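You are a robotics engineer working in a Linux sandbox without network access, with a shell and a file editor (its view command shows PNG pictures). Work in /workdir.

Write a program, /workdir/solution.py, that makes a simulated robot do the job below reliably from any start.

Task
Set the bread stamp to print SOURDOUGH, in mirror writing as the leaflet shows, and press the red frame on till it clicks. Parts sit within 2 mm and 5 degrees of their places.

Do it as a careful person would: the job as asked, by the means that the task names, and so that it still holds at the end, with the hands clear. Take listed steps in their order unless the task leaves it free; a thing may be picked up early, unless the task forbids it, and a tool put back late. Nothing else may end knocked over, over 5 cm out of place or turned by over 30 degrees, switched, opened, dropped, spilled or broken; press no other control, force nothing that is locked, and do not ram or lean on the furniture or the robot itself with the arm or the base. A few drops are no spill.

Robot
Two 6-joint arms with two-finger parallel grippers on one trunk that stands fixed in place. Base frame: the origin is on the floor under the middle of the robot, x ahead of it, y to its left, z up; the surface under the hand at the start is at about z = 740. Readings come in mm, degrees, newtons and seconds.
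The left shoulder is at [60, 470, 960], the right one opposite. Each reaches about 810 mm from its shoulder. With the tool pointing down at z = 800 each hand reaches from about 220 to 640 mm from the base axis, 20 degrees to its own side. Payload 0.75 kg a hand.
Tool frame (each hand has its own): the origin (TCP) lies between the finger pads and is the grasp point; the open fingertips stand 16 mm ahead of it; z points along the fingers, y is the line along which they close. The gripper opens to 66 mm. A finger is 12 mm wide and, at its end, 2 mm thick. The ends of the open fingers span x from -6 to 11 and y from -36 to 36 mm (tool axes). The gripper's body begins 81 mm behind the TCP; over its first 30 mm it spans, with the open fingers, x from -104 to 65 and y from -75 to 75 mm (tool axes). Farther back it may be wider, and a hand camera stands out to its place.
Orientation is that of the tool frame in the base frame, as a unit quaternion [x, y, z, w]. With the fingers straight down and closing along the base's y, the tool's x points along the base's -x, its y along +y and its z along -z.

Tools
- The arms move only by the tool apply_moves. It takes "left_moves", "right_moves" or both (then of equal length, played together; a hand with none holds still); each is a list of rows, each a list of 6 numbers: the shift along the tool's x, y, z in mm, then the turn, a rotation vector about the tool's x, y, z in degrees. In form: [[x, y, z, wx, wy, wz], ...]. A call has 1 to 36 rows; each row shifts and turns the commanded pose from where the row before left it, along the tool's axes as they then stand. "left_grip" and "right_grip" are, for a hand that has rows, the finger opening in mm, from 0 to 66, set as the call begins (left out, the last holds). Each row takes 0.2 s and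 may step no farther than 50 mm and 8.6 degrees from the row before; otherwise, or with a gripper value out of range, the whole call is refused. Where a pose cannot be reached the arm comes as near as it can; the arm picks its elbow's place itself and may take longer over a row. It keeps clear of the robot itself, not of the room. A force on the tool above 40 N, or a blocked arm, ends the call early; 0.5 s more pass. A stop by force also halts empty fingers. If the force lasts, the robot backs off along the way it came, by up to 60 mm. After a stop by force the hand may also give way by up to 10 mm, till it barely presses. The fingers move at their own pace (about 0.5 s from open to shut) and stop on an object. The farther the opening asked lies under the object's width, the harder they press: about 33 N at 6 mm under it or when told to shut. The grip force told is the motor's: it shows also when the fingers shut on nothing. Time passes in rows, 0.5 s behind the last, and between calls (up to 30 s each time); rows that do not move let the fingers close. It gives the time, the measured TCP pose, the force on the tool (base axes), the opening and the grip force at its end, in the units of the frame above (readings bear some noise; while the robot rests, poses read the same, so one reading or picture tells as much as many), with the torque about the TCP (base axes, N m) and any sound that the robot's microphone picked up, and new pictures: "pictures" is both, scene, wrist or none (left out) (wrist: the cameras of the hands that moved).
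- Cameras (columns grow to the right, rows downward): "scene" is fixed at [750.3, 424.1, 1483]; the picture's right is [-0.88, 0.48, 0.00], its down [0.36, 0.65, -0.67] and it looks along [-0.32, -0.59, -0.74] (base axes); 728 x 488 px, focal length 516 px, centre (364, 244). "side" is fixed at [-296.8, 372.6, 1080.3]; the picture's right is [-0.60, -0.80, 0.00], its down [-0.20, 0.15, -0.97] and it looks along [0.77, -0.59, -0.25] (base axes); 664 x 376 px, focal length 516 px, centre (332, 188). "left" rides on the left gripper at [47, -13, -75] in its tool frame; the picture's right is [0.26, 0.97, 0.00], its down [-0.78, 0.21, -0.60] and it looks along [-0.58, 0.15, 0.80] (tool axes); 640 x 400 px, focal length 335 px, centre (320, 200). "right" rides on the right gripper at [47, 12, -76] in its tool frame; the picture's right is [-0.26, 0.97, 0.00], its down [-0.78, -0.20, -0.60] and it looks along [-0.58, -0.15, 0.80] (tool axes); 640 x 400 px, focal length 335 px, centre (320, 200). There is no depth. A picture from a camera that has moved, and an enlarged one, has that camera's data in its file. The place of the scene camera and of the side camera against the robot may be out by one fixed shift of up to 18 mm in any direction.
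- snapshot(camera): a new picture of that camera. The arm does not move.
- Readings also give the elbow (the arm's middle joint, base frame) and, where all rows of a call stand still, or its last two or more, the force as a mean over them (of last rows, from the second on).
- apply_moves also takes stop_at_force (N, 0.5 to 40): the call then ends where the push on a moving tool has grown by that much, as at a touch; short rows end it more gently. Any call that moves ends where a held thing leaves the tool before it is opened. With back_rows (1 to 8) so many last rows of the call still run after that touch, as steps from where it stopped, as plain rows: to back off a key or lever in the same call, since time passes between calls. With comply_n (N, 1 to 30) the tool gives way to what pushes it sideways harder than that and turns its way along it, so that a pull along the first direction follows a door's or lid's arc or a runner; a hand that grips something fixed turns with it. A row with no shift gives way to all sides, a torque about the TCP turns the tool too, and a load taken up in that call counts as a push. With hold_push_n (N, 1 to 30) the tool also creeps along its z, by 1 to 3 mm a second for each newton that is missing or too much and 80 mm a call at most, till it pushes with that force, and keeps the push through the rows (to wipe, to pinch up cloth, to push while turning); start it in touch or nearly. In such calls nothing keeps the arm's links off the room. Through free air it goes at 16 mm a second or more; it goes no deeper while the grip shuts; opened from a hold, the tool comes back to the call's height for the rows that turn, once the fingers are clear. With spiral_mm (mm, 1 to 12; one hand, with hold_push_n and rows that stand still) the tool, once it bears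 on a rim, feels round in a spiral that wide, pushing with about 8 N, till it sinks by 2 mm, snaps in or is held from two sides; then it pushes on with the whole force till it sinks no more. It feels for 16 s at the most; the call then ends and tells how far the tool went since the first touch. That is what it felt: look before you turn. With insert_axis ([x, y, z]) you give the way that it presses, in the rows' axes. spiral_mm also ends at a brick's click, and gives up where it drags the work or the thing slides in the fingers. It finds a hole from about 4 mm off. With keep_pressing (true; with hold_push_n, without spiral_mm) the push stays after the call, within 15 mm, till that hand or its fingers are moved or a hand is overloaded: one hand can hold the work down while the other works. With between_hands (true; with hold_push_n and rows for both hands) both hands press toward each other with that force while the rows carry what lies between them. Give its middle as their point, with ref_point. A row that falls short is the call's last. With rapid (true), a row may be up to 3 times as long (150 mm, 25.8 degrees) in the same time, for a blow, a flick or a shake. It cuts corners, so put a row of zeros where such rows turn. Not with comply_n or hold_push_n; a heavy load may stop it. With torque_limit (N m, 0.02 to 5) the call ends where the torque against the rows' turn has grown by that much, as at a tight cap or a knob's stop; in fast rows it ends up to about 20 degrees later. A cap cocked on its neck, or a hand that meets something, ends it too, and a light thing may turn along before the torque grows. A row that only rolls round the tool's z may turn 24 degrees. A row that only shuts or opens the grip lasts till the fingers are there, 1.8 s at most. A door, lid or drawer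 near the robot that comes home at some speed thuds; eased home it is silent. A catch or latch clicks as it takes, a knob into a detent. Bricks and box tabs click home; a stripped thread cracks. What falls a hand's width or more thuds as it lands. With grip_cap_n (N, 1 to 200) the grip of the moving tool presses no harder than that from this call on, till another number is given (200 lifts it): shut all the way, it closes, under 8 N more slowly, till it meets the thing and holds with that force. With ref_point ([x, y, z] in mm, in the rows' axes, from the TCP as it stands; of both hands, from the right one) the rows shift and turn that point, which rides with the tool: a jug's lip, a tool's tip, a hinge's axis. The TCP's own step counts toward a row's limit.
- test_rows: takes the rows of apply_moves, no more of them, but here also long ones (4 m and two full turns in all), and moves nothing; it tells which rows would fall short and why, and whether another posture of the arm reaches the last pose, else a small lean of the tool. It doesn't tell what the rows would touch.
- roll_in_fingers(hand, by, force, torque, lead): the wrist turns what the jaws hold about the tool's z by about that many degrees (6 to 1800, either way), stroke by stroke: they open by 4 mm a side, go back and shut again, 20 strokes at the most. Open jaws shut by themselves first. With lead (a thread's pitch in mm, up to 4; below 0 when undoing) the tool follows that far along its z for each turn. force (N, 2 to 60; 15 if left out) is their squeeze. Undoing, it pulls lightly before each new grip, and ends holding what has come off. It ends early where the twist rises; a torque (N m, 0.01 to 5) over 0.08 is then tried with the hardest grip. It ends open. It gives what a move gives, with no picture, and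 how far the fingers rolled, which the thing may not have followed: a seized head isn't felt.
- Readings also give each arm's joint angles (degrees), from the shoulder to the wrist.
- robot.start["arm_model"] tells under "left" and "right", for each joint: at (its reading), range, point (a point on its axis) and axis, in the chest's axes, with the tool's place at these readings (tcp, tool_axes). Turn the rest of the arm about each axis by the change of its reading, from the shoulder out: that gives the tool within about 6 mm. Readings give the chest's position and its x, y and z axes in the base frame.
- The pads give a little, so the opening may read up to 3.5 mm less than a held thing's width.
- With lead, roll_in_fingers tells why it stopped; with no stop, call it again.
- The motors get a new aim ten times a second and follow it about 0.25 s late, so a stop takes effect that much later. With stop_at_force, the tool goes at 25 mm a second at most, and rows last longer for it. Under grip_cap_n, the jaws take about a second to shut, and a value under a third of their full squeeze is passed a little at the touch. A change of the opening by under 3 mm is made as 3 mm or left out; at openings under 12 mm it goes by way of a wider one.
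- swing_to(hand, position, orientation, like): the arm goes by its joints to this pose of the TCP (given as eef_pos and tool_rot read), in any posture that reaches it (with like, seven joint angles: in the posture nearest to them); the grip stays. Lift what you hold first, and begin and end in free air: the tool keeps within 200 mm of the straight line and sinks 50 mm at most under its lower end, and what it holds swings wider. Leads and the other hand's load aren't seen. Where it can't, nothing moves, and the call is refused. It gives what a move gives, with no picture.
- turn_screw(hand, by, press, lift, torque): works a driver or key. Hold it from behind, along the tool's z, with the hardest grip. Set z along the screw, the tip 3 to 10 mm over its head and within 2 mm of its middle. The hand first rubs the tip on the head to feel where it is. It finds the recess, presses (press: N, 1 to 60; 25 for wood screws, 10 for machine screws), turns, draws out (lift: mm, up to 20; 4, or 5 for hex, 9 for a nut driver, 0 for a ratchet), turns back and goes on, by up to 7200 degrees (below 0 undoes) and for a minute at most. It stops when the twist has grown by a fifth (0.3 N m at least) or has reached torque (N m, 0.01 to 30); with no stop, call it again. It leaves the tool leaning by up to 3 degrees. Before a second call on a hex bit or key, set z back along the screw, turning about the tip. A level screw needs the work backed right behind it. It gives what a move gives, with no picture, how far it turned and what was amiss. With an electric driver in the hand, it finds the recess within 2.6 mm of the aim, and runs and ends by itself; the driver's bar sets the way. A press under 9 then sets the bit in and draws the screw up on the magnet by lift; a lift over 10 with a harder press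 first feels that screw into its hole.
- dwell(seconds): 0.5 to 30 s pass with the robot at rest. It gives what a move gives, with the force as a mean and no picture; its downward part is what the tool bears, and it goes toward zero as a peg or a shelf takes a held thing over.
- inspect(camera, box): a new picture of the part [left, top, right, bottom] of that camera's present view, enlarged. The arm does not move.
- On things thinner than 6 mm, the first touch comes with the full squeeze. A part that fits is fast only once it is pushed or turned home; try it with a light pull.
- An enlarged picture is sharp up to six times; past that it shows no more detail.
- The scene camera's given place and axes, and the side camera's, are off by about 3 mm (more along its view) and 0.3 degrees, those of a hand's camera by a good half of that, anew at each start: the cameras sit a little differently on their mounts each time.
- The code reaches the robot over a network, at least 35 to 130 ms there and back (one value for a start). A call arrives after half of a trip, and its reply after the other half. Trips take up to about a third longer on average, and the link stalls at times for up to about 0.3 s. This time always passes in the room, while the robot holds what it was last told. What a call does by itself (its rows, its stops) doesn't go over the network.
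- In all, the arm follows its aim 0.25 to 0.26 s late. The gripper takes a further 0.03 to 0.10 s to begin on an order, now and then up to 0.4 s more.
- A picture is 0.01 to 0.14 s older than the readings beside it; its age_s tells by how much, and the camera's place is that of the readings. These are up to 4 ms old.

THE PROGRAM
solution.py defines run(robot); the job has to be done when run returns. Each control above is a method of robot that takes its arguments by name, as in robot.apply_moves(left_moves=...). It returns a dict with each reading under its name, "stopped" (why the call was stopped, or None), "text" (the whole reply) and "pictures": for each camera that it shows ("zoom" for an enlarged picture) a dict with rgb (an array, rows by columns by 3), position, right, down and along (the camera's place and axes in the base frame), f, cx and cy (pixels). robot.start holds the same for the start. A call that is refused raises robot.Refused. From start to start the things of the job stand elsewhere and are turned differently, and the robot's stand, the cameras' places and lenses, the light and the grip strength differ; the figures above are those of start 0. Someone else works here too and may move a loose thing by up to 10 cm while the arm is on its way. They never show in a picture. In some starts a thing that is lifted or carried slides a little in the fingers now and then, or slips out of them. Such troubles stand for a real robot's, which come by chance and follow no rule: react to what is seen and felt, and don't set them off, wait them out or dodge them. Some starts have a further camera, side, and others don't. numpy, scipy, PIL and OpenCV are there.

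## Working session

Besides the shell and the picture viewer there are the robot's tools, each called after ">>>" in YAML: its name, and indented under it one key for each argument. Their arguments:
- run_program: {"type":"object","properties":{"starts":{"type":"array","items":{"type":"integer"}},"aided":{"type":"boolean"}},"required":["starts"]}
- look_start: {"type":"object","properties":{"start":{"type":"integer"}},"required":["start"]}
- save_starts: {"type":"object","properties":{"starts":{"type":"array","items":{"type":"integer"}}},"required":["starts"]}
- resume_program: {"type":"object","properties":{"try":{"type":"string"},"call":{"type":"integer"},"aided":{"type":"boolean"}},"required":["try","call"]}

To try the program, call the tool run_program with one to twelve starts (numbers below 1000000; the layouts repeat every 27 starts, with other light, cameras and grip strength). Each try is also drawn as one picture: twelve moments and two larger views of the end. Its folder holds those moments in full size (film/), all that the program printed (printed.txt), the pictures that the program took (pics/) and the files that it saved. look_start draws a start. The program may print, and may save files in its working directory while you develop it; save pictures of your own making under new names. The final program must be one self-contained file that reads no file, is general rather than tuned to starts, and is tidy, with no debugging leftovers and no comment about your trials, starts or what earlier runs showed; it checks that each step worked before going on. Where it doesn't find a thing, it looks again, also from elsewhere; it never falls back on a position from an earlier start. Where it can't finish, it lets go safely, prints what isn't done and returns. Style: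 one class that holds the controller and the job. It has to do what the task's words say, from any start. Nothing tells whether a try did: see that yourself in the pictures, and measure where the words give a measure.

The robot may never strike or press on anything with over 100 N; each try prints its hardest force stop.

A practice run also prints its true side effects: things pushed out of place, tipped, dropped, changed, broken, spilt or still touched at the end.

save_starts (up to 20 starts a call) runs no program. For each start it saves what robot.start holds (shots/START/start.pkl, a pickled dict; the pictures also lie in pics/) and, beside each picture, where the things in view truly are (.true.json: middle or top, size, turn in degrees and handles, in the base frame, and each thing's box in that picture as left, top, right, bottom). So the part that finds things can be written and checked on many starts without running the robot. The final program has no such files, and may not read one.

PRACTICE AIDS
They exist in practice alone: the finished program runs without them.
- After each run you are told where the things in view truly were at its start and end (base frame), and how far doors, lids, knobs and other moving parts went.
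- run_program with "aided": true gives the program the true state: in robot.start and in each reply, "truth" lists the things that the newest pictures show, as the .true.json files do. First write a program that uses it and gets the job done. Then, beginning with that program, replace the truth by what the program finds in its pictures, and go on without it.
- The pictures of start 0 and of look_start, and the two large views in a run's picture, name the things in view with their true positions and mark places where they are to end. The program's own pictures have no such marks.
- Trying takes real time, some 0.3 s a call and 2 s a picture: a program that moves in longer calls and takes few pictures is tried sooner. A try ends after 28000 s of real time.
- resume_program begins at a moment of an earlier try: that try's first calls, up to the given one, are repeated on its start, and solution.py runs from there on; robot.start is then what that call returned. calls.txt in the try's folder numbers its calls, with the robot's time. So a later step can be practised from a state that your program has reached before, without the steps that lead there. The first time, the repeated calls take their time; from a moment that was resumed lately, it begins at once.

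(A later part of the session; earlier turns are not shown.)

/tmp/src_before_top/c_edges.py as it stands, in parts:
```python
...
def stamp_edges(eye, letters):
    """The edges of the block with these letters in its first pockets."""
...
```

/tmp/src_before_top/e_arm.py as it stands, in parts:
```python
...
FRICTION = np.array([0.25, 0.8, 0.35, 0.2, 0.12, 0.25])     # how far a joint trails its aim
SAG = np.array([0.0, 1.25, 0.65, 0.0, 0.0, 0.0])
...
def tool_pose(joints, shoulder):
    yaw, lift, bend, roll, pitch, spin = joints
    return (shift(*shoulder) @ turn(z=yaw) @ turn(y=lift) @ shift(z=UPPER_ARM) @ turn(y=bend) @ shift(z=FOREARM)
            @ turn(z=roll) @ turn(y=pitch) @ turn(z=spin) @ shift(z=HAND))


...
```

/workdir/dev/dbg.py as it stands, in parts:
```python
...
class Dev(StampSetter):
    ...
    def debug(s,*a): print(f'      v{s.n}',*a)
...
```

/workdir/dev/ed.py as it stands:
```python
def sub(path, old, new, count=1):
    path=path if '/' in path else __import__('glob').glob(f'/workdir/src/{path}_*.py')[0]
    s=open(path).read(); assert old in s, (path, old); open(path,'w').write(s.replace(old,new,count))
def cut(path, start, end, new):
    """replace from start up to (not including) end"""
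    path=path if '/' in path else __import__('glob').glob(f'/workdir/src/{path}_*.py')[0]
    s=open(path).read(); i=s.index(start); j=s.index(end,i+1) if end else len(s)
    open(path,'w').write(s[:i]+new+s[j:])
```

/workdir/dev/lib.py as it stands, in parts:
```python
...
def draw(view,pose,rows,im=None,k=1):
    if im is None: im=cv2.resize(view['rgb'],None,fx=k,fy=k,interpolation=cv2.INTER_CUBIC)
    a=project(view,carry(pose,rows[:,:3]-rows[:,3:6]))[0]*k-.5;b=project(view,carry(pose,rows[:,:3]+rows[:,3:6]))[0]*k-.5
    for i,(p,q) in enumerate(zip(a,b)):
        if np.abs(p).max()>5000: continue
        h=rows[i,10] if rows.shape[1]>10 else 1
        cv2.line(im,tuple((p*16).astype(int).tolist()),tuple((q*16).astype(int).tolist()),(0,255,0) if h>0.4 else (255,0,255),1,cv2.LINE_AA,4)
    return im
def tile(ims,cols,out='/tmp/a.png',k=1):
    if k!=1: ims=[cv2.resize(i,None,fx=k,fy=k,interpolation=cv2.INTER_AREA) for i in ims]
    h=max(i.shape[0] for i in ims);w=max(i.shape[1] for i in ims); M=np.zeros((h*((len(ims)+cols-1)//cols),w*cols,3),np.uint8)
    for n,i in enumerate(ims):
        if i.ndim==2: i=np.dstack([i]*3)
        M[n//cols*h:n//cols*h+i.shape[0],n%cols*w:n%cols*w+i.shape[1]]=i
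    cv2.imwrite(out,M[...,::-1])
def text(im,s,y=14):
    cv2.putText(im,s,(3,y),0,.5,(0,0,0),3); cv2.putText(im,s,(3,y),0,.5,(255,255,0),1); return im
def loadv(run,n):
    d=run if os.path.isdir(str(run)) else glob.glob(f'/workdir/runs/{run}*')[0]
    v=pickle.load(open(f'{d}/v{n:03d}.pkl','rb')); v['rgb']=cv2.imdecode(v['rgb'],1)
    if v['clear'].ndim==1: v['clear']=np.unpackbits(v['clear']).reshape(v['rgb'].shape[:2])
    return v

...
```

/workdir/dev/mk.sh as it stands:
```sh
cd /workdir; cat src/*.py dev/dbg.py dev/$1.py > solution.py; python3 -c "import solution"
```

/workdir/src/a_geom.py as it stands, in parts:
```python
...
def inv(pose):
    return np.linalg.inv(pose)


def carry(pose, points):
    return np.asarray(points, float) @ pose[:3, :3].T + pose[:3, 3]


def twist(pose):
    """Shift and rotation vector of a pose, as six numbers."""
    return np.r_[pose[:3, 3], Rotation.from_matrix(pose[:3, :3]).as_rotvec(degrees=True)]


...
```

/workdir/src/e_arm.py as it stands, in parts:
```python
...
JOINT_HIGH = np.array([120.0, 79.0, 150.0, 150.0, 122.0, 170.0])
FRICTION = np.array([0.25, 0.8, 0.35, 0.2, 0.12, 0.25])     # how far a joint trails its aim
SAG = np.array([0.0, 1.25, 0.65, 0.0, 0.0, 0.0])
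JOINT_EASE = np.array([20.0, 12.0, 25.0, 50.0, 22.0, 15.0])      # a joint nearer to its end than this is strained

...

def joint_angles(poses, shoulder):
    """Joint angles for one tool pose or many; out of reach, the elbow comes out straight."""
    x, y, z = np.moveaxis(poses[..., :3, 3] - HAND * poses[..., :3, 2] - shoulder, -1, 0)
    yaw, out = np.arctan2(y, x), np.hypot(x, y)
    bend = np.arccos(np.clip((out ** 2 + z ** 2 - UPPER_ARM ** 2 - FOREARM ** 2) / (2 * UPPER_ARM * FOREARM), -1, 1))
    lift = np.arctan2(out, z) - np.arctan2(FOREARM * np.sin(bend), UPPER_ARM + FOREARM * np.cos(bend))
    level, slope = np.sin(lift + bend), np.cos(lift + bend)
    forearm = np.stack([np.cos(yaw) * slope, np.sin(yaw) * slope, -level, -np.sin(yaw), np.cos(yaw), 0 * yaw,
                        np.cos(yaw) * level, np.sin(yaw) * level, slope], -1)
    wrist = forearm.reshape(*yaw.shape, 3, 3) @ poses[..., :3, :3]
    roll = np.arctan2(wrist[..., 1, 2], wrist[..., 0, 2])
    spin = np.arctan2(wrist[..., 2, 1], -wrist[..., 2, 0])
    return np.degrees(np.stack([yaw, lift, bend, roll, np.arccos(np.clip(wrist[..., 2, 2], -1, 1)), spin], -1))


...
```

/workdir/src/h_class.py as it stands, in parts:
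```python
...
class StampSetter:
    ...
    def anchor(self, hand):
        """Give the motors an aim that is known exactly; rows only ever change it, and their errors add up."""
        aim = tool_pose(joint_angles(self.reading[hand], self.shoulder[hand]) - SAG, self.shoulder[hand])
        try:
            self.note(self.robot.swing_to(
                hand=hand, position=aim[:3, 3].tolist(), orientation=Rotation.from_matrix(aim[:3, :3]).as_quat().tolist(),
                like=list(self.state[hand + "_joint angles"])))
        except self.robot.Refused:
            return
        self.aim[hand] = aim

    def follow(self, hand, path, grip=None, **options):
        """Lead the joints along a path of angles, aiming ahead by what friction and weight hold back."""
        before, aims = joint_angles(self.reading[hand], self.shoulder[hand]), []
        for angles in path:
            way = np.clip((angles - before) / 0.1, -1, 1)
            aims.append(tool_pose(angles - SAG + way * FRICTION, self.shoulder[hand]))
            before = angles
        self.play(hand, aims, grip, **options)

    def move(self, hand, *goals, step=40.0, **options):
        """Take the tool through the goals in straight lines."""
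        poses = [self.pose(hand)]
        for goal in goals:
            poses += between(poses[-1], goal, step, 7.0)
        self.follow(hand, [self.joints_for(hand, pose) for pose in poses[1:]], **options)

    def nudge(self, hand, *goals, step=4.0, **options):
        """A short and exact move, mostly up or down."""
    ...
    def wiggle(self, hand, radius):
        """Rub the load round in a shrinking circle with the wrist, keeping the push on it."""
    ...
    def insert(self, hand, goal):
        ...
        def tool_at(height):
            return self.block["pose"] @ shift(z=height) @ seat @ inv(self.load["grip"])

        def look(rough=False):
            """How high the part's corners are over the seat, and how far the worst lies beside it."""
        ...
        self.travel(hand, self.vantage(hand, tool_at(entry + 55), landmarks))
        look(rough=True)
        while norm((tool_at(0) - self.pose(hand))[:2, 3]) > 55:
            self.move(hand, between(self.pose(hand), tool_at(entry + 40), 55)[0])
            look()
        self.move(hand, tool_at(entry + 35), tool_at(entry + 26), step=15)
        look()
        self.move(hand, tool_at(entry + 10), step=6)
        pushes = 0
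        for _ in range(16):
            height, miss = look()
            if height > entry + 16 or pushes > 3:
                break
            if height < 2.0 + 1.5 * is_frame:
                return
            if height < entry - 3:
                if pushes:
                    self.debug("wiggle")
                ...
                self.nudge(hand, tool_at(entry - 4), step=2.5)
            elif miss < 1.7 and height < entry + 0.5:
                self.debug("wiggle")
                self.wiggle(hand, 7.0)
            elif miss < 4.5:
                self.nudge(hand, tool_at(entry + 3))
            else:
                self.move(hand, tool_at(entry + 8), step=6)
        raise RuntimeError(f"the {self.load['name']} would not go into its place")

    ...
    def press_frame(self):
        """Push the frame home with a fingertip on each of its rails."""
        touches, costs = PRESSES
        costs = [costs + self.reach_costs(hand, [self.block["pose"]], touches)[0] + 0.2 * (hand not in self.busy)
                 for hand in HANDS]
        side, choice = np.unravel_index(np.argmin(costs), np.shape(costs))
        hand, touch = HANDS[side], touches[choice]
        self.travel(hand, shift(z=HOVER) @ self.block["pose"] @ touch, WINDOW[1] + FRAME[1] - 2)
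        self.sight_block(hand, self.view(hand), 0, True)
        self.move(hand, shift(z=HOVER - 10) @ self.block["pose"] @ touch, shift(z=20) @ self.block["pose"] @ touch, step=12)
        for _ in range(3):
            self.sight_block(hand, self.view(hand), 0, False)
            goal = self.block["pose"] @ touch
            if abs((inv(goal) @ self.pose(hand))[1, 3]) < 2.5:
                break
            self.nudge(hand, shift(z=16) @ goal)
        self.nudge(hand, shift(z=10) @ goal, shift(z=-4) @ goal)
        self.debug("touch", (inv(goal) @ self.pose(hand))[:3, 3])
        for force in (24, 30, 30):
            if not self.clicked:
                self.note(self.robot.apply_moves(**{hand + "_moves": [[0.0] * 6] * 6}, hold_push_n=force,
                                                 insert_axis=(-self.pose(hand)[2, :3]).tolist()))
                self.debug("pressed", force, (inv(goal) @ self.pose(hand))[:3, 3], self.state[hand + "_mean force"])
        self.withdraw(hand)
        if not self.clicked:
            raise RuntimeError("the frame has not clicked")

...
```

```bash
cd /workdir && python3 - <<'E'
exec(open('/workdir/dev/ed.py').read())
cut('e','FRICTION = ','JOINT_EASE','')
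sub('e','''def joint_angles(poses''','''def lag(angles, ways):
    """How far the joints come to rest from their aims, by weight and by friction against their ways."""
    load = np.sin(np.radians(angles[1]))
    sag = np.array([0.0, 0.33 + 1.2 * load, 0.55, 0.0, 0.0, 0.0])
    return sag - ways * np.array([0.22, 0.36 + 0.58 * load, 0.4, 0.2, 0.1, 0.3])


def joint_angles(poses''')
sub('h','''        aim = tool_pose(joint_angles(self.reading[hand], self.shoulder[hand]) - SAG, self.shoulder[hand])
''','''        angles = joint_angles(self.reading[hand], self.shoulder[hand])
        aim = tool_pose(angles - lag(angles, 0), self.shoulder[hand])
''')
sub('h','''            way = np.clip((angles - before) / 0.1, -1, 1)
            aims.append(tool_pose(angles - SAG + way * FRICTION, self.shoulder[hand]))
''','''            aims.append(tool_pose(angles - lag(angles, np.clip((angles - before) / 0.1, -1, 1)), self.shoulder[hand]))
''')
cut('h','        pushes = 0\n','        raise RuntimeError(f"the {self.load[\'name\']} would not go','''        pushes = rubs = 0
        for _ in range(16):
            height, miss = look()
            if height < 2.0 + 1.5 * is_frame:
                return
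            if height > entry + 16 or pushes > 3:
                break
            if height < entry - 1.9:
                if pushes:
                    self.debug("wiggle")
                    self.wiggle(hand, 4.0)
                self.nudge(hand, tool_at(-2), step=2.5)
                pushes += 1
            elif miss < 1.2 and height > entry + 0.5:
                self.nudge(hand, tool_at(entry - 4), step=2.5)
                rubs = 0
            elif miss < 1.7 and height < entry + 0.5 and rubs < 2:
                if rubs:
                    self.nudge(hand, tool_at(entry - 6), step=2.5)
                self.debug("wiggle")
                self.wiggle(hand, 7.0)
                rubs += 1
            elif miss < 4.5:
                self.nudge(hand, tool_at(entry + 3))
            else:
                self.move(hand, tool_at(entry + 8), step=6)
''')
sub('h','for force in (24, 30, 30):','for force in (25, 30, 30):')
sub('/workdir/dev/dbg.py',",SAG))",",0))")
E
sh dev/mk.sh full
```

```text
(no output)
```

>>> run_program:
  starts: [6,7,9,10,11,32]

```text
start 6: the program ran to its end; ended at 570 s after 388 calls; force stops 0; side effects: none; picture: runs/022_start6/film.png
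truly, at the start (base frame, mm): bread stamp block middle [474.0, -91.0, 758.0], turned -89.0 degrees; letter s block middle [395.0, 174.0, 753.0], turned -93.0 degrees; letter o block middle [397.0, -63.0, 753.0], turned 172.0 degrees; letter u block middle [325.0, -398.0, 753.0], turned -113.0 degrees; letter r block middle [365.0, -168.0, 753.0], turned -177.0 degrees; letter d block middle [339.0, -57.0, 753.0], turned -40.0 degrees; letter o block middle [625.0, 84.0, 753.0], turned -179.0 degrees; letter u block middle [413.0, 61.0, 753.0], turned -51.0 degrees; letter g block middle [342.0, -235.0, 753.0], turned 38.0 degrees; letter h block middle [302.0, 175.0, 753.0], turned 58.0 degrees; stamp frame middle [586.0, -164.0, 745.0], turned 106.0 degrees; letter e block middle [482.0, -285.0, 753.0], turned -98.0 degrees; thermometer middle [362.0, 255.0, 748.0], turned -82.0 degrees; letter y block middle [327.0, -105.0, 753.0], turned -85.0 degrees; green mailer right inner wall middle [402.0, 353.0, 741.0], turned to 0.0 degrees (shut 90.0, open 0.0); green mailer right wall top middle [402.0, 385.0, 741.0], turned to 0.0 degrees (shut 90.0, open 0.0)
truly, at the end (base frame, mm): bread stamp block middle [471.0, -90.0, 758.0], turned -89.0 degrees; letter s block middle [472.0, -174.0, 774.0], turned 91.0 degrees; letter o block middle [472.0, -153.0, 774.0], turned 91.0 degrees; letter u block middle [471.0, -132.0, 774.0], turned -89.0 degrees; letter r block middle [471.0, -111.0, 774.0], turned -89.0 degrees; letter d block middle [471.0, -90.0, 774.0], turned -89.0 degrees; letter o block middle [470.0, -70.0, 774.0], turned 91.0 degrees; letter u block middle [470.0, -49.0, 774.0], turned -89.0 degrees; letter g block middle [470.0, -28.0, 774.0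], turned -89.0 degrees; letter h block middle [469.0, -7.0, 774.0], turned 91.0 degrees; stamp frame middle [586.0, -164.0, 745.0], turned 106.0 degrees; thermometer middle [362.0, 255.0, 748.0], turned -82.0 degrees; letter e block middle [482.0, -285.0, 753.0], turned -98.0 degrees; salt box middle [537.0, 330.0, 748.0], turned -98.0 degrees; letter y block middle [327.0, -105.0, 753.0], turned -85.0 degrees
truly, parts that move: green mailer right inner wall turns from 90 (shut) to 0 (open) degrees: 0 at the start, 0 to 0 on the way, 0 at the end; green mailer right wall top turns from 90 (shut) to 0 (open) degrees: 0 at the start, 0 to 0 on the way, 0 at the end; green mailer right front ear turns from 90 (shut) to 0 (open) degrees: -0 at the start, -0 to -0 on the way, -0 at the end; green mailer right outer wall turns from 90 (shut) to 0 (open) degrees: -0 at the start, -0 to -0 on the way, -0 at the end; green mailer right back ear turns from 90 (shut) to 0 (open) degrees: 0 at the start, 0 to 0 on the way, 0 at the end
no way found to take the frame
      checkpoint 386 step
Setback: no way found to take the frame
      checkpoint 386 step
Setback: no way found to take the frame
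      checkpoint 386 step
Setback: no way found to take the frame
      checkpoint 386 step
Setback: no way found to take the frame
   t=570.1 #388 l n=16 err [ 3.4  -1.59 -3.26] q [-0.36  0.9  -0.17  0.2  -0.56 -0.37] F [5.3, -1.9, 2.2]
Not done: the letters are set, but the frame has not clicked home.
















































































































































































































































































































































































































































































































































































































































































































































































































































































































































































































































































































































































































































































































































































































































































































































































































































































































































































































































































































































































































































































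END SOURDOUGH False False 570.1

start 7: the program ran to its end; ended at 604 s after 448 calls; force stops 0; side effects: none; picture: runs/022_start7/film.png
truly, at the start (base frame, mm): bread stamp block middle [507.0, -188.0, 758.0], turned 166.0 degrees; letter s block middle [585.0, 9.0, 753.0], turned 92.0 degrees; letter o block middle [376.0, 44.0, 753.0], turned -79.0 degrees; letter u block middle [530.0, -291.0, 753.0], turned -103.0 degrees; letter r block middle [380.0, -81.0, 753.0], turned 97.0 degrees; letter d block middle [301.0, -240.0, 753.0], turned 124.0 degrees; letter o block middle [369.0, 144.0, 753.0], turned -139.0 degrees; letter u block middle [442.0, 5.0, 753.0], turned -100.0 degrees; letter g block middle [357.0, -254.0, 753.0], turned 35.0 degrees; letter h block middle [392.0, 3.0, 753.0], turned 0.0 degrees; stamp frame middle [518.0, 23.0, 745.0], turned 82.0 degrees; letter e block middle [482.0, -285.0, 753.0], turned -98.0 degrees; thermometer middle [362.0, 255.0, 748.0], turned -82.0 degrees; letter y block middle [327.0, -105.0, 753.0], turned -85.0 degrees; green mailer right inner wall middle [402.0, 353.0, 741.0], turned to 0.0 degrees (shut 90.0, open 0.0); green mailer right wall top middle [402.0, 385.0, 741.0], turned to 0.0 degrees (shut 90.0, open 0.0)
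truly, at the end (base frame, mm): bread stamp block middle [508.0, -187.0, 758.0], turned 166.0 degrees; letter s block middle [589.0, -206.0, 774.0], turned -14.0 degrees; letter o block middle [569.0, -201.0, 774.0], turned 166.0 degrees; letter u block middle [467.0, -177.0, 774.0], turned -14.0 degrees; letter r block middle [528.0, -192.0, 774.0], turned -14.0 degrees; letter d block middle [508.0, -187.0, 774.0], turned -14.0 degrees; letter o block middle [488.0, -182.0, 774.0], turned 166.0 degrees; letter u block middle [549.0, -196.0, 774.0], turned -14.0 degrees; letter g block middle [447.0, -172.0, 774.0], turned -14.0 degrees; letter h block middle [426.0, -167.0, 774.0], turned -13.0 degrees; stamp frame middle [508.0, -187.0, 774.0], turned -14.0 degrees; green mailer right inner wall middle [402.0, 353.0, 741.0], turned to 0.0 degrees (shut 90.0, open 0.0); thermometer middle [362.0, 255.0, 748.0], turned -82.0 degrees; letter e block middle [482.0, -285.0, 753.0], turned -98.0 degrees; salt box middle [537.0, 330.0, 748.0], turned -98.0 degrees; letter y block middle [327.0, -105.0, 753.0], turned -85.0 degrees
truly, parts that move: green mailer right inner wall turns from 90 (shut) to 0 (open) degrees: 0 at the start, 0 to 0 on the way, 0 at the end; green mailer right wall top turns from 90 (shut) to 0 (open) degrees: 0 at the start, 0 to 0 on the way, 0 at the end; green mailer right front ear turns from 90 (shut) to 0 (open) degrees: -0 at the start, -0 to -0 on the way, -0 at the end; green mailer right outer wall turns from 90 (shut) to 0 (open) degrees: -0 at the start, -0 to -0 on the way, -0 at the end; green mailer front wall turns from 90 (shut) to 0 (open) degrees: 0 at the start, 0 to 0 on the way, 0 at the end; green mailer right back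 ear turns from 90 (shut) to 0 (open) degrees: 0 at the start, 0 to 0 on the way, 0 at the end; green mailer right lid wing turns from 90 (shut) to 0 (open) degrees: 0 at the start, 0 to 0 on the way, 0 at the end
0.05 -0.38 -0.02 -0.25  0.4   0.18] F [-10.6, -5.3, 7.0]
      v181 touch [-0.24 -0.01  0.42]
HEARD 444 ['heard: snap'] None {}
      v181 pressed 25 [-0.69  0.23  1.72] [-9.88, -7.12, 22.16]
   t=600.1 #446 r n=5 err [-0.7  -0.7  -0.32] q [ 0.03 -0.22  0.46 -0.16 -0.27  0.06] F [-0.4, -0.9, -5.3]
   t=604.3 #448 r n=12 err [ 1.8   1.31 -2.22] q [ 0.3   0.67 -0.19 -0.09 -0.15  0.45] F [6.2, 1.7, 1.1]
Done: the stamp prints SOURDOUGH, and the frame has clicked home.




















































































































































































































































































































































































































































































































































































































































































































































































































































































































































































































































































































































































































































































































































































































































































































































































































































































































































































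



























































































































































































































































































END SOURDOUGH True True 604.3

start 9: the program ran to its end; ended at 577 s after 384 calls; force stops 0; side effects: none; picture: runs/022_start9/film.png
truly, at the start (base frame, mm): bread stamp block middle [467.0, -93.0, 758.0], turned -85.0 degrees; letter s block middle [399.0, -41.0, 753.0], turned 122.0 degrees; letter o block middle [366.0, 14.0, 753.0], turned -123.0 degrees; letter u block middle [325.0, -333.0, 753.0], turned 54.0 degrees; letter r block middle [385.0, -185.0, 753.0], turned 76.0 degrees; letter d block middle [378.0, -93.0, 753.0], turned -115.0 degrees; letter o block middle [497.0, 166.0, 753.0], turned 85.0 degrees; letter u block middle [572.0, 100.0, 753.0], turned -36.0 degrees; letter g block middle [374.0, -415.0, 753.0], turned 134.0 degrees; letter h block middle [294.0, -272.0, 753.0], turned -151.0 degrees; stamp frame middle [593.0, -233.0, 745.0], turned -90.0 degrees; letter e block middle [482.0, -285.0, 753.0], turned -98.0 degrees; letter y block middle [327.0, -105.0, 753.0], turned -85.0 degrees; thermometer middle [362.0, 255.0, 748.0], turned -82.0 degrees; bread stamp leaflet middle [802.0, -202.0, 873.0], turned -95.0 degrees
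truly, at the end (base frame, mm): bread stamp block middle [468.0, -90.0, 758.0], turned -88.0 degrees; letter s block middle [471.0, -174.0, 774.0], turned -88.0 degrees; letter o block middle [467.0, -69.0, 774.0], turned -88.0 degrees; letter u block middle [470.0, -132.0, 774.0], turned -88.0 degrees; letter r block middle [469.0, -111.0, 774.0], turned -88.0 degrees; letter d block middle [468.0, -90.0, 774.0], turned -88.0 degrees; letter o block middle [471.0, -153.0, 774.0], turned 92.0 degrees; letter u block middle [467.0, -48.0, 774.0], turned -88.0 degrees; letter g block middle [466.0, -27.0, 774.0], turned -88.0 degrees; letter h block middle [465.0, -6.0, 774.0], turned 92.0 degrees; stamp frame middle [468.0, -90.0, 774.0], turned -88.0 degrees; green mailer right outer wall middle [402.0, 417.0, 741.0], turned to -0.0 degrees (shut 90.0, open 0.0); green mailer right wall top middle [402.0, 385.0, 741.0], turned to 0.0 degrees (shut 90.0, open 0.0); green mailer right inner wall middle [402.0, 353.0, 741.0], turned to 0.0 degrees (shut 90.0, open 0.0); green mailer right back ear middle [483.0, 426.0, 741.0], turned to 0.0 degrees (shut 90.0, open 0.0); thermometer middle [362.0, 255.0, 748.0], turned -82.0 degrees
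truly, parts that move: green mailer right front ear turns from 90 (shut) to 0 (open) degrees: -0 at the start, -0 to -0 on the way, -0 at the end; green mailer right outer wall turns from 90 (shut) to 0 (open) degrees: -0 at the start, -0 to -0 on the way, -0 at the end; green mailer right wall top turns from 90 (shut) to 0 (open) degrees: 0 at the start, 0 to 0 on the way, 0 at the end; green mailer right inner wall turns from 90 (shut) to 0 (open) degrees: 0 at the start, 0 to 0 on the way, 0 at the end; green mailer front wall turns from 90 (shut) to 0 (open) degrees: 0 at the start, 0 to 0 on the way, 0 at the end; green mailer right back ear turns from 90 (shut) to 0 (open) degrees: 0 at the start, 0 to 0 on the way, 0 at the end
 [-0.03  0.06  0.1  -0.29  0.03  0.3 ] F [-9.0, -9.0, 1.9]
      v148 touch [-1.41  0.67  5.12]
HEARD 380 ['heard: snap'] None {}
      v148 pressed 25 [-1.14  2.16  6.92] [-15.33, -15.57, 18.75]
   t=572.2 #382 r n=5 err [ 0.8  0.9 -0.9] q [ 0.01  0.28 -0.35  0.   -0.04  0.01] F [2.3, 1.8, -5.4]
   t=577.3 #384 r n=16 err [ 1.1   0.3  -3.12] q [ 0.01  0.56  0.11  0.01 -0.28  0.05] F [3.9, 0.8, -0.5]
Done: the stamp prints SOURDOUGH, and the frame has clicked home.
































































































































































































































































































































































































































































































































































































































































































































































































































































































































































































































































































































































































































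















































































































































































































































































































































































































































































































































































































































































































































































































































END SOURDOUGH True True 577.3

start 10: the program ran to its end; ended at 1512 s after 889 calls; force stops 0; side effects: none; picture: runs/022_start10/film.png
truly, at the start (base frame, mm): bread stamp block middle [496.0, -100.0, 758.0], turned -100.0 degrees; letter s block middle [381.0, -94.0, 753.0], turned -176.0 degrees; letter o block middle [405.0, -155.0, 753.0], turned 117.0 degrees; letter u block middle [465.0, -389.0, 753.0], turned -89.0 degrees; letter r block middle [437.0, -329.0, 753.0], turned -14.0 degrees; letter d block middle [383.0, -222.0, 753.0], turned 77.0 degrees; letter o block middle [351.0, -7.0, 753.0], turned -131.0 degrees; letter u block middle [480.0, 81.0, 753.0], turned -77.0 degrees; letter g block middle [298.0, -293.0, 753.0], turned -122.0 degrees; letter h block middle [334.0, -55.0, 753.0], turned -35.0 degrees; stamp frame middle [594.0, -148.0, 745.0], turned -90.0 degrees; letter y block middle [327.0,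 -155.0, 753.0], turned -85.0 degrees; letter e block middle [482.0, -335.0, 753.0], turned -98.0 degrees; thermometer middle [362.0, 205.0, 748.0], turned -82.0 degrees; green mailer right inner wall middle [402.0, 303.0, 741.0], turned to 0.0 degrees (shut 90.0, open 0.0); salt box middle [537.0, 280.0, 748.0], turned -98.0 degrees
truly, at the end (base frame, mm): bread stamp block middle [496.0, -98.0, 758.0], turned -100.0 degrees; letter s block middle [482.0, -181.0, 774.0], turned 80.0 degrees; letter o block middle [485.0, -160.0, 774.0], turned -100.0 degrees; letter u block middle [566.0, -348.0, 753.0], turned -85.0 degrees; letter r block middle [492.0, -119.0, 774.0], turned -100.0 degrees; letter d block middle [496.0, -98.0, 774.0], turned -100.0 degrees; letter o block middle [500.0, -78.0, 774.0], turned -100.0 degrees; letter u block middle [489.0, -140.0, 774.0], turned -99.0 degrees; letter g block middle [298.0, -293.0, 753.0], turned -122.0 degrees; letter h block middle [334.0, -55.0, 753.0], turned -35.0 degrees; stamp frame middle [594.0, -148.0, 745.0], turned -90.0 degrees; green mailer right front ear middle [320.0, 376.0, 741.0], turned to -0.0 degrees (shut 90.0, open 0.0); green mailer front wall middle [319.0, 490.0, 741.0], turned to 0.0 degrees (shut 90.0, open 0.0); green mailer right outer wall middle [402.0, 367.0, 741.0], turned to -0.0 degrees (shut 90.0, open 0.0); green mailer middle [402.0, 490.0, 741.0], turned -90.0 degrees; green mailer right wall top middle [402.0, 335.0, 741.0], turned to 0.0 degrees (shut 90.0, open 0.0)
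truly, parts that move: green mailer right inner wall turns from 90 (shut) to 0 (open) degrees: 0 at the start, 0 to 0 on the way, 0 at the end; green mailer right front ear turns from 90 (shut) to 0 (open) degrees: -0 at the start, -0 to -0 on the way, -0 at the end; green mailer front wall turns from 90 (shut) to 0 (open) degrees: 0 at the start, 0 to 0 on the way, 0 at the end; green mailer right outer wall turns from 90 (shut) to 0 (open) degrees: -0 at the start, -0 to -0 on the way, -0 at the end; green mailer right wall top turns from 90 (shut) to 0 (open) degrees: 0 at the start, 0 to 0 on the way, 0 at the end; green mailer right lid wing turns from 90 (shut) to 0 (open) degrees: 0 at the start, 0 to 0 on the way, 0 at the end; green mailer right back ear turns from 90 (shut) to 0 (open) degrees: 0 at the start, 0 to 0 on the way, 0 at the end
r n=4 err [ 4.87  0.98 13.55] q [-0.02 -1.34 -0.28  0.14  0.38  0.08] F [-9.7, -2.5, 16.3]
   t=1504.2 #885 r n=1 err [ 1.4 -0.2  0.6] q [-0.02 -0.14  0.13  0.02 -0.49  0.06] F [8.0, 0.7, -1.9]
   t=1507.4 #887 r n=5 err [-0.7 -1.2 -0.1] q [-0.01 -0.03  0.02 -0.35  0.2  -0.  ] F [-0.5, -0.7, -5.0]
   t=1512.2 #889 r n=15 err [ 1.4  -0.08 -1.5 ] q [-0.04  0.59 -0.24 -0.01  0.07 -0.08] F [5.9, -1.4, 0.0]
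Not done: the letters UGH are not set, and the frame is not on.
















































































































































































































































































































































































































































































































































































































































































































































































































































































































































































































































































































































































































































































































































































































































































































































































































































































































































































































































































































































































































































































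END SOURDO False False 1512.2

start 11: the program ran to its end; ended at 733 s after 468 calls; force stops 0; side effects: none; picture: runs/022_start11/film.png
truly, at the start (base frame, mm): bread stamp block middle [442.0, -238.0, 758.0], turned -103.0 degrees; letter s block middle [446.0, 74.0, 753.0], turned -16.0 degrees; letter o block middle [475.0, -62.0, 753.0], turned 34.0 degrees; letter u block middle [369.0, -52.0, 753.0], turned -140.0 degrees; letter r block middle [405.0, 70.0, 753.0], turned 154.0 degrees; letter d block middle [332.0, -333.0, 753.0], turned 25.0 degrees; letter o block middle [645.0, -93.0, 753.0], turned 35.0 degrees; letter u block middle [608.0, -45.0, 753.0], turned 13.0 degrees; letter g block middle [290.0, -342.0, 753.0], turned -180.0 degrees; letter h block middle [284.0, -117.0, 753.0], turned -16.0 degrees; stamp frame middle [568.0, -247.0, 745.0], turned 97.0 degrees; thermometer middle [362.0, 155.0, 748.0], turned -82.0 degrees; letter y block middle [327.0, -205.0, 753.0], turned -85.0 degrees; letter e block middle [482.0, -385.0, 753.0], turned -98.0 degrees; green mailer right inner wall middle [402.0, 253.0, 741.0], turned to 0.0 degrees (shut 90.0, open 0.0); green mailer right wall top middle [402.0, 285.0, 741.0], turned to 0.0 degrees (shut 90.0, open 0.0)
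truly, at the end (base frame, mm): bread stamp block middle [446.0, -235.0, 758.0], turned -103.0 degrees; letter s block middle [427.0, -317.0, 774.0], turned 77.0 degrees; letter o block middle [432.0, -297.0, 774.0], turned 77.0 degrees; letter u block middle [436.0, -276.0, 774.0], turned -103.0 degrees; letter r block middle [441.0, -256.0, 774.0], turned -103.0 degrees; letter d block middle [445.0, -235.0, 774.0], turned -103.0 degrees; letter o block middle [450.0, -215.0, 774.0], turned -103.0 degrees; letter u block middle [455.0, -195.0, 774.0], turned -103.0 degrees; letter g block middle [459.0, -174.0, 774.0], turned -103.0 degrees; letter h block middle [464.0, -153.0, 774.0], turned 77.0 degrees; stamp frame middle [446.0, -235.0, 774.0], turned 77.0 degrees; green mailer front wall middle [319.0, 440.0, 741.0], turned to 0.0 degrees (shut 90.0, open 0.0); green mailer middle [402.0, 440.0, 741.0], turned -90.0 degrees; green mailer right front ear middle [320.0, 326.0, 741.0], turned to -0.0 degrees (shut 90.0, open 0.0); letter e block middle [482.0, -385.0, 753.0], turned -98.0 degrees; green mailer right outer wall middle [402.0, 317.0, 741.0], turned to -0.0 degrees (shut 90.0, open 0.0)
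truly, parts that move: green mailer right inner wall turns from 90 (shut) to 0 (open) degrees: 0 at the start, 0 to 0 on the way, 0 at the end; green mailer right wall top turns from 90 (shut) to 0 (open) degrees: 0 at the start, 0 to 0 on the way, 0 at the end; green mailer front wall turns from 90 (shut) to 0 (open) degrees: 0 at the start, 0 to 0 on the way, 0 at the end; green mailer right front ear turns from 90 (shut) to 0 (open) degrees: -0 at the start, -0 to -0 on the way, -0 at the end; green mailer right outer wall turns from 90 (shut) to 0 (open) degrees: -0 at the start, -0 to -0 on the way, -0 at the end; green mailer right lid wing turns from 90 (shut) to 0 (open) degrees: 0 at the start, 0 to 0 on the way, 0 at the end; green mailer right back ear turns from 90 (shut) to 0 (open) degrees: 0 at the start, 0 to 0 on the way, 0 at the end; green mailer lid turns from 90 (shut) to 0 (open) degrees: -0 at the start, -0 to -0 on the way, -0 at the end
0.02 -0.77 -0.09 -0.15  0.57  0.25] F [-6.4, -4.1, 12.5]
      v170 touch [ 0.51  1.32 -2.37]
HEARD 464 ['heard: snap'] None {}
      v170 pressed 25 [ 0.61  1.28 -0.97] [-11.34, -6.82, 25.71]
   t=727.2 #466 r n=5 err [ 0.2  -0.4  -0.53] q [-0.05  0.11 -0.08 -0.02  0.08 -0.04] F [0.1, 1.1, -6.2]
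   t=732.6 #468 r n=17 err [ 0.6   1.   -1.43] q [ 0.28  0.43 -0.11 -0.11  0.03  0.08] F [4.3, 1.9, -0.2]
Done: the stamp prints SOURDOUGH, and the frame has clicked home.
















































































































































































































































































































































































































































































































































































































































































































































































































































































































































































































































































































































































































































































































































































































































































































































































































































































































































































































































































































































































































































































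END SOURDOUGH True True 732.6

start 32: the program ran to its end; ended at 649 s after 427 calls; force stops 0; side effects: none; picture: runs/022_start32/film.png
truly, at the start (base frame, mm): bread stamp block middle [318.0, -350.0, 758.0], turned -90.0 degrees; letter s block middle [646.0, 80.0, 753.0], turned 76.0 degrees; letter o block middle [432.0, -69.0, 753.0], turned 29.0 degrees; letter u block middle [461.0, -347.0, 753.0], turned -36.0 degrees; letter r block middle [423.0, 200.0, 753.0], turned -156.0 degrees; letter d block middle [425.0, -15.0, 753.0], turned -166.0 degrees; letter o block middle [573.0, 53.0, 753.0], turned 129.0 degrees; letter u block middle [301.0, 57.0, 753.0], turned -152.0 degrees; letter g block middle [434.0, -182.0, 753.0], turned 127.0 degrees; letter h block middle [509.0, -96.0, 753.0], turned 14.0 degrees; stamp frame middle [592.0, -120.0, 745.0], turned 86.0 degrees; letter y block middle [327.0, -105.0, 753.0], turned -85.0 degrees; thermometer middle [362.0, 255.0, 748.0], turned -82.0 degrees; letter e block middle [482.0, -285.0, 753.0], turned -98.0 degrees; green mailer right inner wall middle [402.0, 353.0, 741.0], turned to 0.0 degrees (shut 90.0, open 0.0); salt box middle [537.0, 330.0, 748.0], turned -98.0 degrees
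truly, at the end (base frame, mm): bread stamp block middle [329.0, -347.0, 758.0], turned -91.0 degrees; letter s block middle [329.0, -431.0, 774.0], turned -91.0 degrees; letter o block middle [329.0, -410.0, 774.0], turned -91.0 degrees; letter u block middle [329.0, -389.0, 774.0], turned -91.0 degrees; letter r block middle [329.0, -368.0, 774.0], turned -91.0 degrees; letter d block middle [329.0, -347.0, 774.0], turned -91.0 degrees; letter o block middle [329.0, -326.0, 774.0], turned -91.0 degrees; letter u block middle [329.0, -305.0, 774.0], turned -91.0 degrees; letter g block middle [330.0, -284.0, 774.0], turned -91.0 degrees; letter h block middle [330.0, -263.0, 774.0], turned -91.0 degrees; stamp frame middle [329.0, -347.0, 774.0], turned -91.0 degrees; green mailer right inner wall middle [402.0, 353.0, 741.0], turned to 0.0 degrees (shut 90.0, open 0.0); thermometer middle [362.0, 255.0, 748.0], turned -82.0 degrees; letter e block middle [482.0, -285.0, 753.0], turned -98.0 degrees; salt box middle [537.0, 330.0, 748.0], turned -98.0 degrees; letter y block middle [327.0, -105.0, 753.0], turned -85.0 degrees
truly, parts that move: green mailer right inner wall turns from 90 (shut) to 0 (open) degrees: 0 at the start, 0 to 0 on the way, 0 at the end; green mailer right outer wall turns from 90 (shut) to 0 (open) degrees: -0 at the start, -0 to -0 on the way, -0 at the end; green mailer right wall top turns from 90 (shut) to 0 (open) degrees: 0 at the start, 0 to 0 on the way, 0 at the end; green mailer right back ear turns from 90 (shut) to 0 (open) degrees: 0 at the start, 0 to 0 on the way, 0 at the end; green mailer right front ear turns from 90 (shut) to 0 (open) degrees: -0 at the start, -0 to -0 on the way, -0 at the end; green mailer front wall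 turns from 90 (shut) to 0 (open) degrees: 0 at the start, 0 to 0 on the way, 0 at the end
] q [ 0.08 -0.67 -0.05 -0.31  0.49  0.42] F [-7.6, -5.0, 15.6]
      v153 touch [0.5  1.12 0.32]
HEARD 423 ['heard: snap'] None {}
      v153 pressed 25 [0.31 1.23 1.32] [-9.91, -6.02, 27.45]
   t=643.8 #425 r n=5 err [-0.3   0.   -0.22] q [-0.1   0.08 -0.06  0.26  0.15 -0.37] F [-1.1, 1.4, -6.4]
   t=648.9 #427 r n=16 err [-1.5  -0.2  -3.72] q [-0.12  0.37  0.38  0.19  0.07 -0.31] F [1.8, 1.6, -2.8]
Done: the stamp prints SOURDOUGH, and the frame has clicked home.















































































































































































































































































































































































































































































































































































































































































































































































































































































































































































































































































































































































































































































































































































































































































































































































































































































































































































































































































































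
































































































































































END SOURDOUGH True True 648.9
```

```bash
cd /workdir; python3 dev/brief.py 022_start10 | cut -c1-260 | head -60; python3 dev/brief.py 022_start6 | cut -c1-300 | head -22
```

```text
===== 022_start10

#88 R S [377. -96.] 3 s-0 t-0 x -0 w17.9 p20/0 v51 (-0.4,1.0,18.5) (-0.6,0.9,7.3)W (0.4,-0.3,3.1) (1.8,-0.1,-0.1 r0,-3,0) s0.90
#118 R O [ 403. -161.] 114 s-0 t-0 x -0 w17.9 p89/4 v61 (-0.3,0.9,17.4) (-0.7,0.6,6.8)W (0.7,-0.3,2.3) (1.9,0.0,-0.5 r0,-3,0) s0.86
#146 R U [ 460. -392.] -93 s-0 t-0 x -0
Setback: the U is not where it was
#149 L U [475. 85.] -77 s-0 t-0 x -0 w17.9 F11
#167 R U [324. 80.] -120 s180 t-15 x 3 w17.9 p116/41 v75 (-1.1,0.1,17.8) (1.9,-0.4,5.2) (1.0,0.2,1.4) s0.68
#194 R R [ 437. -331.] -18 s-0 t-0 x -0 w17.9 p151/76 v84 (-1.1,-0.8,17.2) (0.0,-0.1,3.7) (1.2,0.2,0.6 r-0,-3,-0) s0.91
#220 R D [ 378. -227.] 73 s-0 t5 x 1 w17.9 p143/50 v93 (-0.6,-0.8,17.5) (0.4,-0.2,4.6) (-0.7,0.6,0.9) s0.84
#245 R O [356. -10.] -134 s180 t-10 x 2 w17.9 p144/40 v102 (1.5,-0.9,17.7) (-0.9,0.3,11.2) (-0.2,0.4,7.6)W (0.1,-0.1,2.5) (1.0,0.2,1.5) s0.71
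#275 R U [ 410. -400.] -92 s180 t-10 x 2 w17.9 p-3/-8
Setback: the block is not where it was
Setback: the block cannot be found
Setback: the block cannot be found
Setback: the block cannot be found
Setback: the block cannot be found
Setback: the block cannot be found
Setback: the block cannot be found
Setback: the block cannot be found
Setback: the block cannot be found
Setback: the block cannot be found
Setback: the block cannot be found
Setback: the block cannot be found F16
Not done: the letters UGH are not set, and the frame is not on.
END SOURDO False False 1512.2
===== 022_start6

#57 L S [395. 170.] 88 s-0 t-0 x -0 w17.8 F9
#76 R S [324. 32.] -60 s-0 t5 x 1 w17.8 LM[-0.54 0.16 3.51 0.14 0.27 -0.12] p44/23 v41 (0.6,0.6,17.7) (-0.9,1.3,7.8)W (0.2,-0.4,2.5) (0.7,-0.2,0.8 r-1,-3,0) s0.90
#106 R O [391. -59.] -6 s-0 t-0 x -0 w17.8 p89/20 v51 (0.9,-0.5,17.3) (-0.7,0.3,5.4) LM[ 2.83 -0.43 -2.07 -0.35 -3.93 0.15] (1.7,0.3,-0.9 r1,-2,-0) s0.89
#131 R U [ 326. -398.] -111 s-0 t-10 x -2 w17.8 p113/27 v60 (0.8,-0.2,17.1) (-0.8,0.5,6.8)W (-1.8,1.6,2.7) (-1.7,1.5,2.5)W (-0.6,0.5,1.0) s0.69
#161 R R [ 364. -166.] -175 s-0 t-0 x -0 w17.8 p117/52 v71 (-0.9,-0.1,17.8) (0.1,0.0,3.7) (0.1,0.3,0.9) s0.90
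#188 R D [333. -54.] -38 s180 t-0 x 0 w17.8 p171/63 v80 (-0.4,-1.1,17.5) (0.3,-0.4,3.6) (0.0,0.2,0.4) s0.83
#215 L O [629. 84.] 3 s-12 t-42 x -7
Setback: the O is not where it was
#222 L O [628. 83.] -177 s168 t-35 x 6 w18.1
Setback: the O cannot be made out in the fingers LM[-0.11 -0.8 0.24 -1.08 -0.93 -5.49]
#247 R O [348. -16.] 90 s-0 t-5 x -1 w17.8 p151/37 v98 (1.0,0.3,17.1) (1.2,-0.1,2.7) (-0.9,-0.1,1.3) s0.85
#274 L U [417. 55.] -50 s-0 t-0 x -0 w17.8
#292 R U [348. 8.] -150 s180 t-10 x 2 w17.8 p148/60 v110 (0.5,-1.5,11.7) (1.3,-0.9,9.3) (1.7,-1.2,10.8) (-0.4,-0.7,8.7) (1.6,-0.2,5.4) (-0.4,-0.3,0.4 r-2,1,3) s0.75
#325 R G [ 342. -232.] 41 s-0 t15 x 3 w17.8 p127/69 v122 (1.2,-3.3,13.2) (1.2,-0.6,7.7)W (0.5,0.3,7.6)W (1.0,-0.2,0.3 r-0,-2,0) s0.84
#353 L H [289. 182.] 60 s-0 t20 x 4 w17.8 LM[-0.37 -3.18 0.18 -0.69 0.05 -0.18] p118/37 v132 (-0.3,2.3,16.3) (2.0,1.1,8.4) (-1.6,-0.7,12.0) (1.6,0.5,11.6) (0.5,-1.0,11.2) (-0.3,-1.5,6.8)W (0.2,-0.7,1.2) s0.90
Setback: no way found to take the frame
Setback: no way found to take the frame
Setback: no way found to take the frame
Setback: no way found to take the frame
Setback: no way found to take the frame
```

```bash
cd /workdir && for s in 7 9 11 32; do python3 dev/brief.py 022_start$s | cut -c1-330 | awk 'length($0)>175 || !/^#/ || /LM/'; done
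```

```text
===== 022_start7

#97 L S [578. 10.] 91 s-102 t-42 x 2 w15.9 LM[ 2.47 -4.67 -0.23 -0.51 -3.76 -1.41] F12
Setback: the S is not where it was
#191 R U [443. -5.] -102 s180 t-10 x 2 w17.7 LM[-1.29 -0.31 2.99 0.49 0.42 0.44] p80/12 v95 (1.0,-0.5,17.5) (0.8,0.3,6.8)W (0.1,-1.6,0.9 r-4,1,4) s0.70
HEARD 444 ['heard: snap'] None {} pressed 25 [-0.69 0.23 1.72] [-9.88, -7.12, 22.16]
Done: the stamp prints SOURDOUGH, and the frame has clicked home.
END SOURDOUGH True True 604.3
===== 022_start9

Setback: the O is not where it was
#101 R O [348. 8.] 90 s-0 t-0 x -0 w17.6 p95/18 v49 (-0.8,-0.0,16.7) (-1.5,1.8,7.4) (0.9,-1.7,8.8) (-0.1,1.3,10.9) (-0.1,-0.2,10.8) (0.2,0.2,5.1) (1.5,-0.1,-0.3 r-0,-3,-0) s0.83
#342 R frame [ 613. -238.] -94 s180 t-15 x 18 p83/61 w42.8 p186/100 v138 (1.8,0.7,24.5) (0.3,0.9,19.5) (-0.4,-0.2,11.0) F14 (-0.7,0.2,6.0)W (0.5,0.2,1.6) p251/79 touch [-1.41 0.67 5.12]
HEARD 380 ['heard: snap'] None {} pressed 25 [-1.14 2.16 6.92] [-15.33, -15.57, 18.75]
Done: the stamp prints SOURDOUGH, and the frame has clicked home.
END SOURDOUGH True True 577.3
===== 022_start11

#109 R S [324. 32.] 30 s-0 t-5 x -1 w17.8 LM[ 0.1 -1.33 -2.59 0.06 1.87 0.18] p28/3 v54 (-2.0,-0.7,18.3) (-1.1,0.9,11.7) (-1.3,1.3,7.5)W (1.4,-0.1,2.5 r1,-2,0) (-1.4,0.3,1.5) s0.86
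#215 R R [324. -16.] 150 s-0 t-0 x -0 w17.8 p159/85 v89 LM[-0.14 -0.23 -2.75 -0.08 2.45 0.01] (-1.6,-0.2,14.4 r-0,3,0) (0.1,-1.1,9.6 r-0,3,0) (-0.7,0.4,6.3 r-0,3,0)W (0.0,-0.1,2.9 r-0,3,0) F10 (0.9,-0.0,0.6) s0.89
#317 R U [600. -47.] 11 s12 t-35 x -6 w17.8 LM[ 0.89 -2.4 0.69 -2.35 0.36 5.66]
#362 R G [ 297. -339.] 176 s-0 t-5 x -1 w17.8 LM[-0.81 -1.64 -3.9 -0.24 1.93 0.12] p157/69 v136 (0.4,0.4,17.1) (-1.2,1.1,7.1)W (-2.1,0.4,2.5 r-0,3,-0) (-1.6,0.3,1.5 r-0,2,-0) s0.85
#391 R H [ 289. -103.] 160 s180 t-0 x 0 w17.8 p148/44 v146 (-0.4,-0.7,17.5) (-1.6,0.8,8.4) (-0.8,1.1,10.9) (-2.0,1.4,7.7) (-1.1,1.6,11.9) (0.5,-0.2,10.2) (-1.3,0.8,7.5)W (0.5,-0.2,2.6) (-0.0,-0.0,1.2) s0.79
HEARD 464 ['heard: snap'] None {} pressed 25 [ 0.61 1.28 -0.97] [-11.34, -6.82, 25.71]
Done: the stamp prints SOURDOUGH, and the frame has clicked home.
END SOURDOUGH True True 732.6
===== 022_start32

Setback: the O is not where it was
Setback: the O is not where it was
#248 L O [568. 50.] 128 s180 t-28 x 5 w18.0 LM[ 0.29 0.99 -4.11 -0.18 -5.25 -1.16]
#269 R O [420. -64.] 120 s-0 t-0 x -0 w18.0 p155/54 v101 (-1.7,3.1,17.2) (-0.9,1.5,11.0) (-0.5,0.7,11.2) (-0.7,1.2,7.1)W (-0.2,0.2,4.0) F11 LM[ 2.62 -0.41 -1.85 0.49 -3.06 0.2 ] (1.9,0.4,-0.9 r-0,-3,0) s0.81
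#302 R U [303. 63.] -154 s180 t-5 x 1 w17.6 LM[-1.74 -1.15 2.52 -0.51 0.6 0.37] p147/67 v113 (-0.4,1.0,18.0) F13 (-0.2,0.5,7.3)W (-0.0,0.1,4.0) (0.6,-0.4,1.7 r-2,-1,-0) s0.63
#330 R G [ 436. -177.] 125 s-0 t-0 x -0 w17.6 p141/74 v123 (-0.7,1.6,17.8) (-0.5,0.1,9.8) F10 (-1.1,1.1,7.5)W (0.7,0.0,2.4) F10 LM[-2.55 -0.22 1.71 -1.26 3.62 -0.47] (-2.1,0.2,1.3 r-1,3,-0) s0.77
HEARD 423 ['heard: snap'] None {} pressed 25 [0.31 1.23 1.32] [-9.91, -6.02, 27.45]
Done: the stamp prints SOURDOUGH, and the frame has clicked home.
END SOURDOUGH True True 648.9
```

```bash
cd /workdir && grep -n -A22 'checkpoint 275' runs/022_start10/printed.txt | cut -c1-170; grep SURVEY runs/022_start{6,10}/printed.txt; python3 - <<'E'
exec(open('/workdir/dev/lib.py').read())
ims=[]
for n in (107,108,109,110,111,112):
    v=loadv('022_start10',n); im=v['rgb'].copy()
    e=stamp_edges(carry(inv(v['block']['pose']),v['position']),v['seated']); draw(v,v['block']['pose'],e,im)
    ims.append(text(im,str(n))); print(n,v['tool'][:3,3],twist(v['tool']@inv(v['read']))[3:],(v['tool']-v['read'])[2,3])
tile(ims,3)
E
```

```text
255:      checkpoint 275 step
256-   t=392.8 #277 r n=9 err [ 2.    2.4  -2.57] q [-0.18  0.61 -0.48  0.28 -0.27 -0.13] F [7.0, 9.7, 1.5]
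257-   t=396.8 #282 r n=4 err [-1.1  -1.4   2.19] q [-0.16 -0.53  0.39  0.34  0.    0.05] F [-9.2, -11.4, -3.9]
258-   t=400.9 #287 r n=5 err [-0.4  -0.7   0.97] q [-0.04 -0.21  0.18  0.1   0.03 -0.27] F [-4.7, -7.0, -2.3]
259-   t=405.2 #292 r n=6 err [ 1.7  -0.1   1.42] q [-0.22 -0.11 -0.2   0.19 -0.22  0.24] F [8.3, 7.7, 3.5]
260-   t=411.1 #295 r n=15 err [ 2.1   0.9  -1.38] q [ 0.19  0.44 -0.38 -0.14 -0.13  0.03] F [11.0, 1.8, 1.9]
261-   t=415.1 #300 r n=6 err [ 2.1   1.42 -1.3 ] q [ 0.33  0.88 -0.54 -0.09  0.26  0.01] F [6.1, 0.0, 3.0]
262-   t=419.1 #302 l n=10 err [-0.    0.8  -0.53] q [ 0.1  -0.26  0.5  -0.01 -0.42  0.12] F [-7.3, 6.4, -3.4]
263-   t=424.1 #306 l n=10 err [ 1.7  -1.58 -1.44] q [-0.39  0.61 -0.27  0.14 -0.03 -0.27] F [6.0, -1.4, 1.8]
264-   t=428.9 #308 r n=15 err [-1.3 -0.4  2.6] q [-0.06 -0.49  0.31  0.26  0.02 -0.06] F [-12.7, -8.2, -4.3]
265-   t=434.1 #311 r n=9 err [ 2.4  1.  -2.3] q [ 0.17  0.65 -0.32 -0.13 -0.15  0.49] F [9.1, 1.9, 1.1]
266-TAKE right U [ 410. -400.] -92 spin 180 tilt -10 x 2 q [   2.   37.  109.   28.   38. -109.] cpu 65.4
267-   t=440.8 #318 r n=10 err [ 1.35 -0.04  0.01] q [ 0.09  0.12 -0.26 -0.26 -0.01 -0.15] F [2.6, 0.8, 2.9]
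268-   t=443.2 #320 r n=3 err [ 1.65 -0.73  0.6 ] q [-0.11 -0.1   0.    0.14 -0.35 -0.27] F [2.8, 0.1, 4.7]
269-   t=445.4 #322 r n=5 err [0.84 0.28 0.76] q [-0.04 -0.05 -0.09  0.22  0.07 -0.13] F [-2.8, -0.1, 4.4]
270-   t=448.4 #324 r n=3 err [ 2.  -1.4  1.2] q [ 0.01 -0.16 -0.17 -0.59 -0.21  0.71] F [1.4, -1.0, -5.5]
271-   width 17.9
272-   t=452.8 #326 r n=13 err [-1.3  -1.05 -1.6 ] q [-0.    0.05  0.2   0.05  0.16 -0.15] F [-1.2, -2.0, -1.2]
273-       pitch [-74, -74, -70, -23, -12, -8, -3] 0.43
274-Setback: the block is not where it was
275-      checkpoint 327 step
276-   t=459.1 #329 r n=10 err [-0.    0.6  -4.17] q [ 0.07  0.37  0.23 -0.03 -0.34 -0.17] F [4.7, 4.0, -0.2]
277-   t=466.6 #335 r n=11 err [ 1.6   0.   -1.24] q [-0.19  0.37 -0.36  0.07  0.1  -0.14] F [0.9, 1.9, -1.2]
runs/022_start6/printed.txt:SURVEY t 67.5 H:289,182,60 U:326,-398,-111 S:395,170,88 O:629,84,3 G:342,-232,41 Y:324,-104,-83 O:391,-59,-6 E:486,-278,-96 R:364,-166,-175 U:403,66,-49 D:333,-54,-38 block:467,-82,-87 frame:584,-152,-72
runs/022_start10/printed.txt:SURVEY t 112.2 D:378,-227,73 O:403,-161,114 O:356,-10,-134 R:437,-331,-18 E:481,-340,-102 U:460,-392,-93 U:475,85,-77 S:377,-96,3 Y:322,-157,-86 H:330,-57,145 G:292,-295,-123 block:499,-112,-103 frame:596,-161,-92
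107 [503.1  -83.4  798.74] [-5.05 -5.09  0.05] -7.358940568925618
108 [502.1  -84.2  793.91] [-5.   -5.07  0.05] -7.294889213904753
109 [503.   -83.8  792.26] [-4.79 -4.68  0.06] -7.340748009720869
110 [504.   -85.9  845.76] [-4.76 -4.49  0.06] -7.0386086514739645
111 [ 302.   -157.6   977.43] [-4.93 -5.08  0.05] -7.272044612797686
112 [ 302.   -157.6   977.43] [-4.93 -5.08  0.05] -7.272044612797686
```

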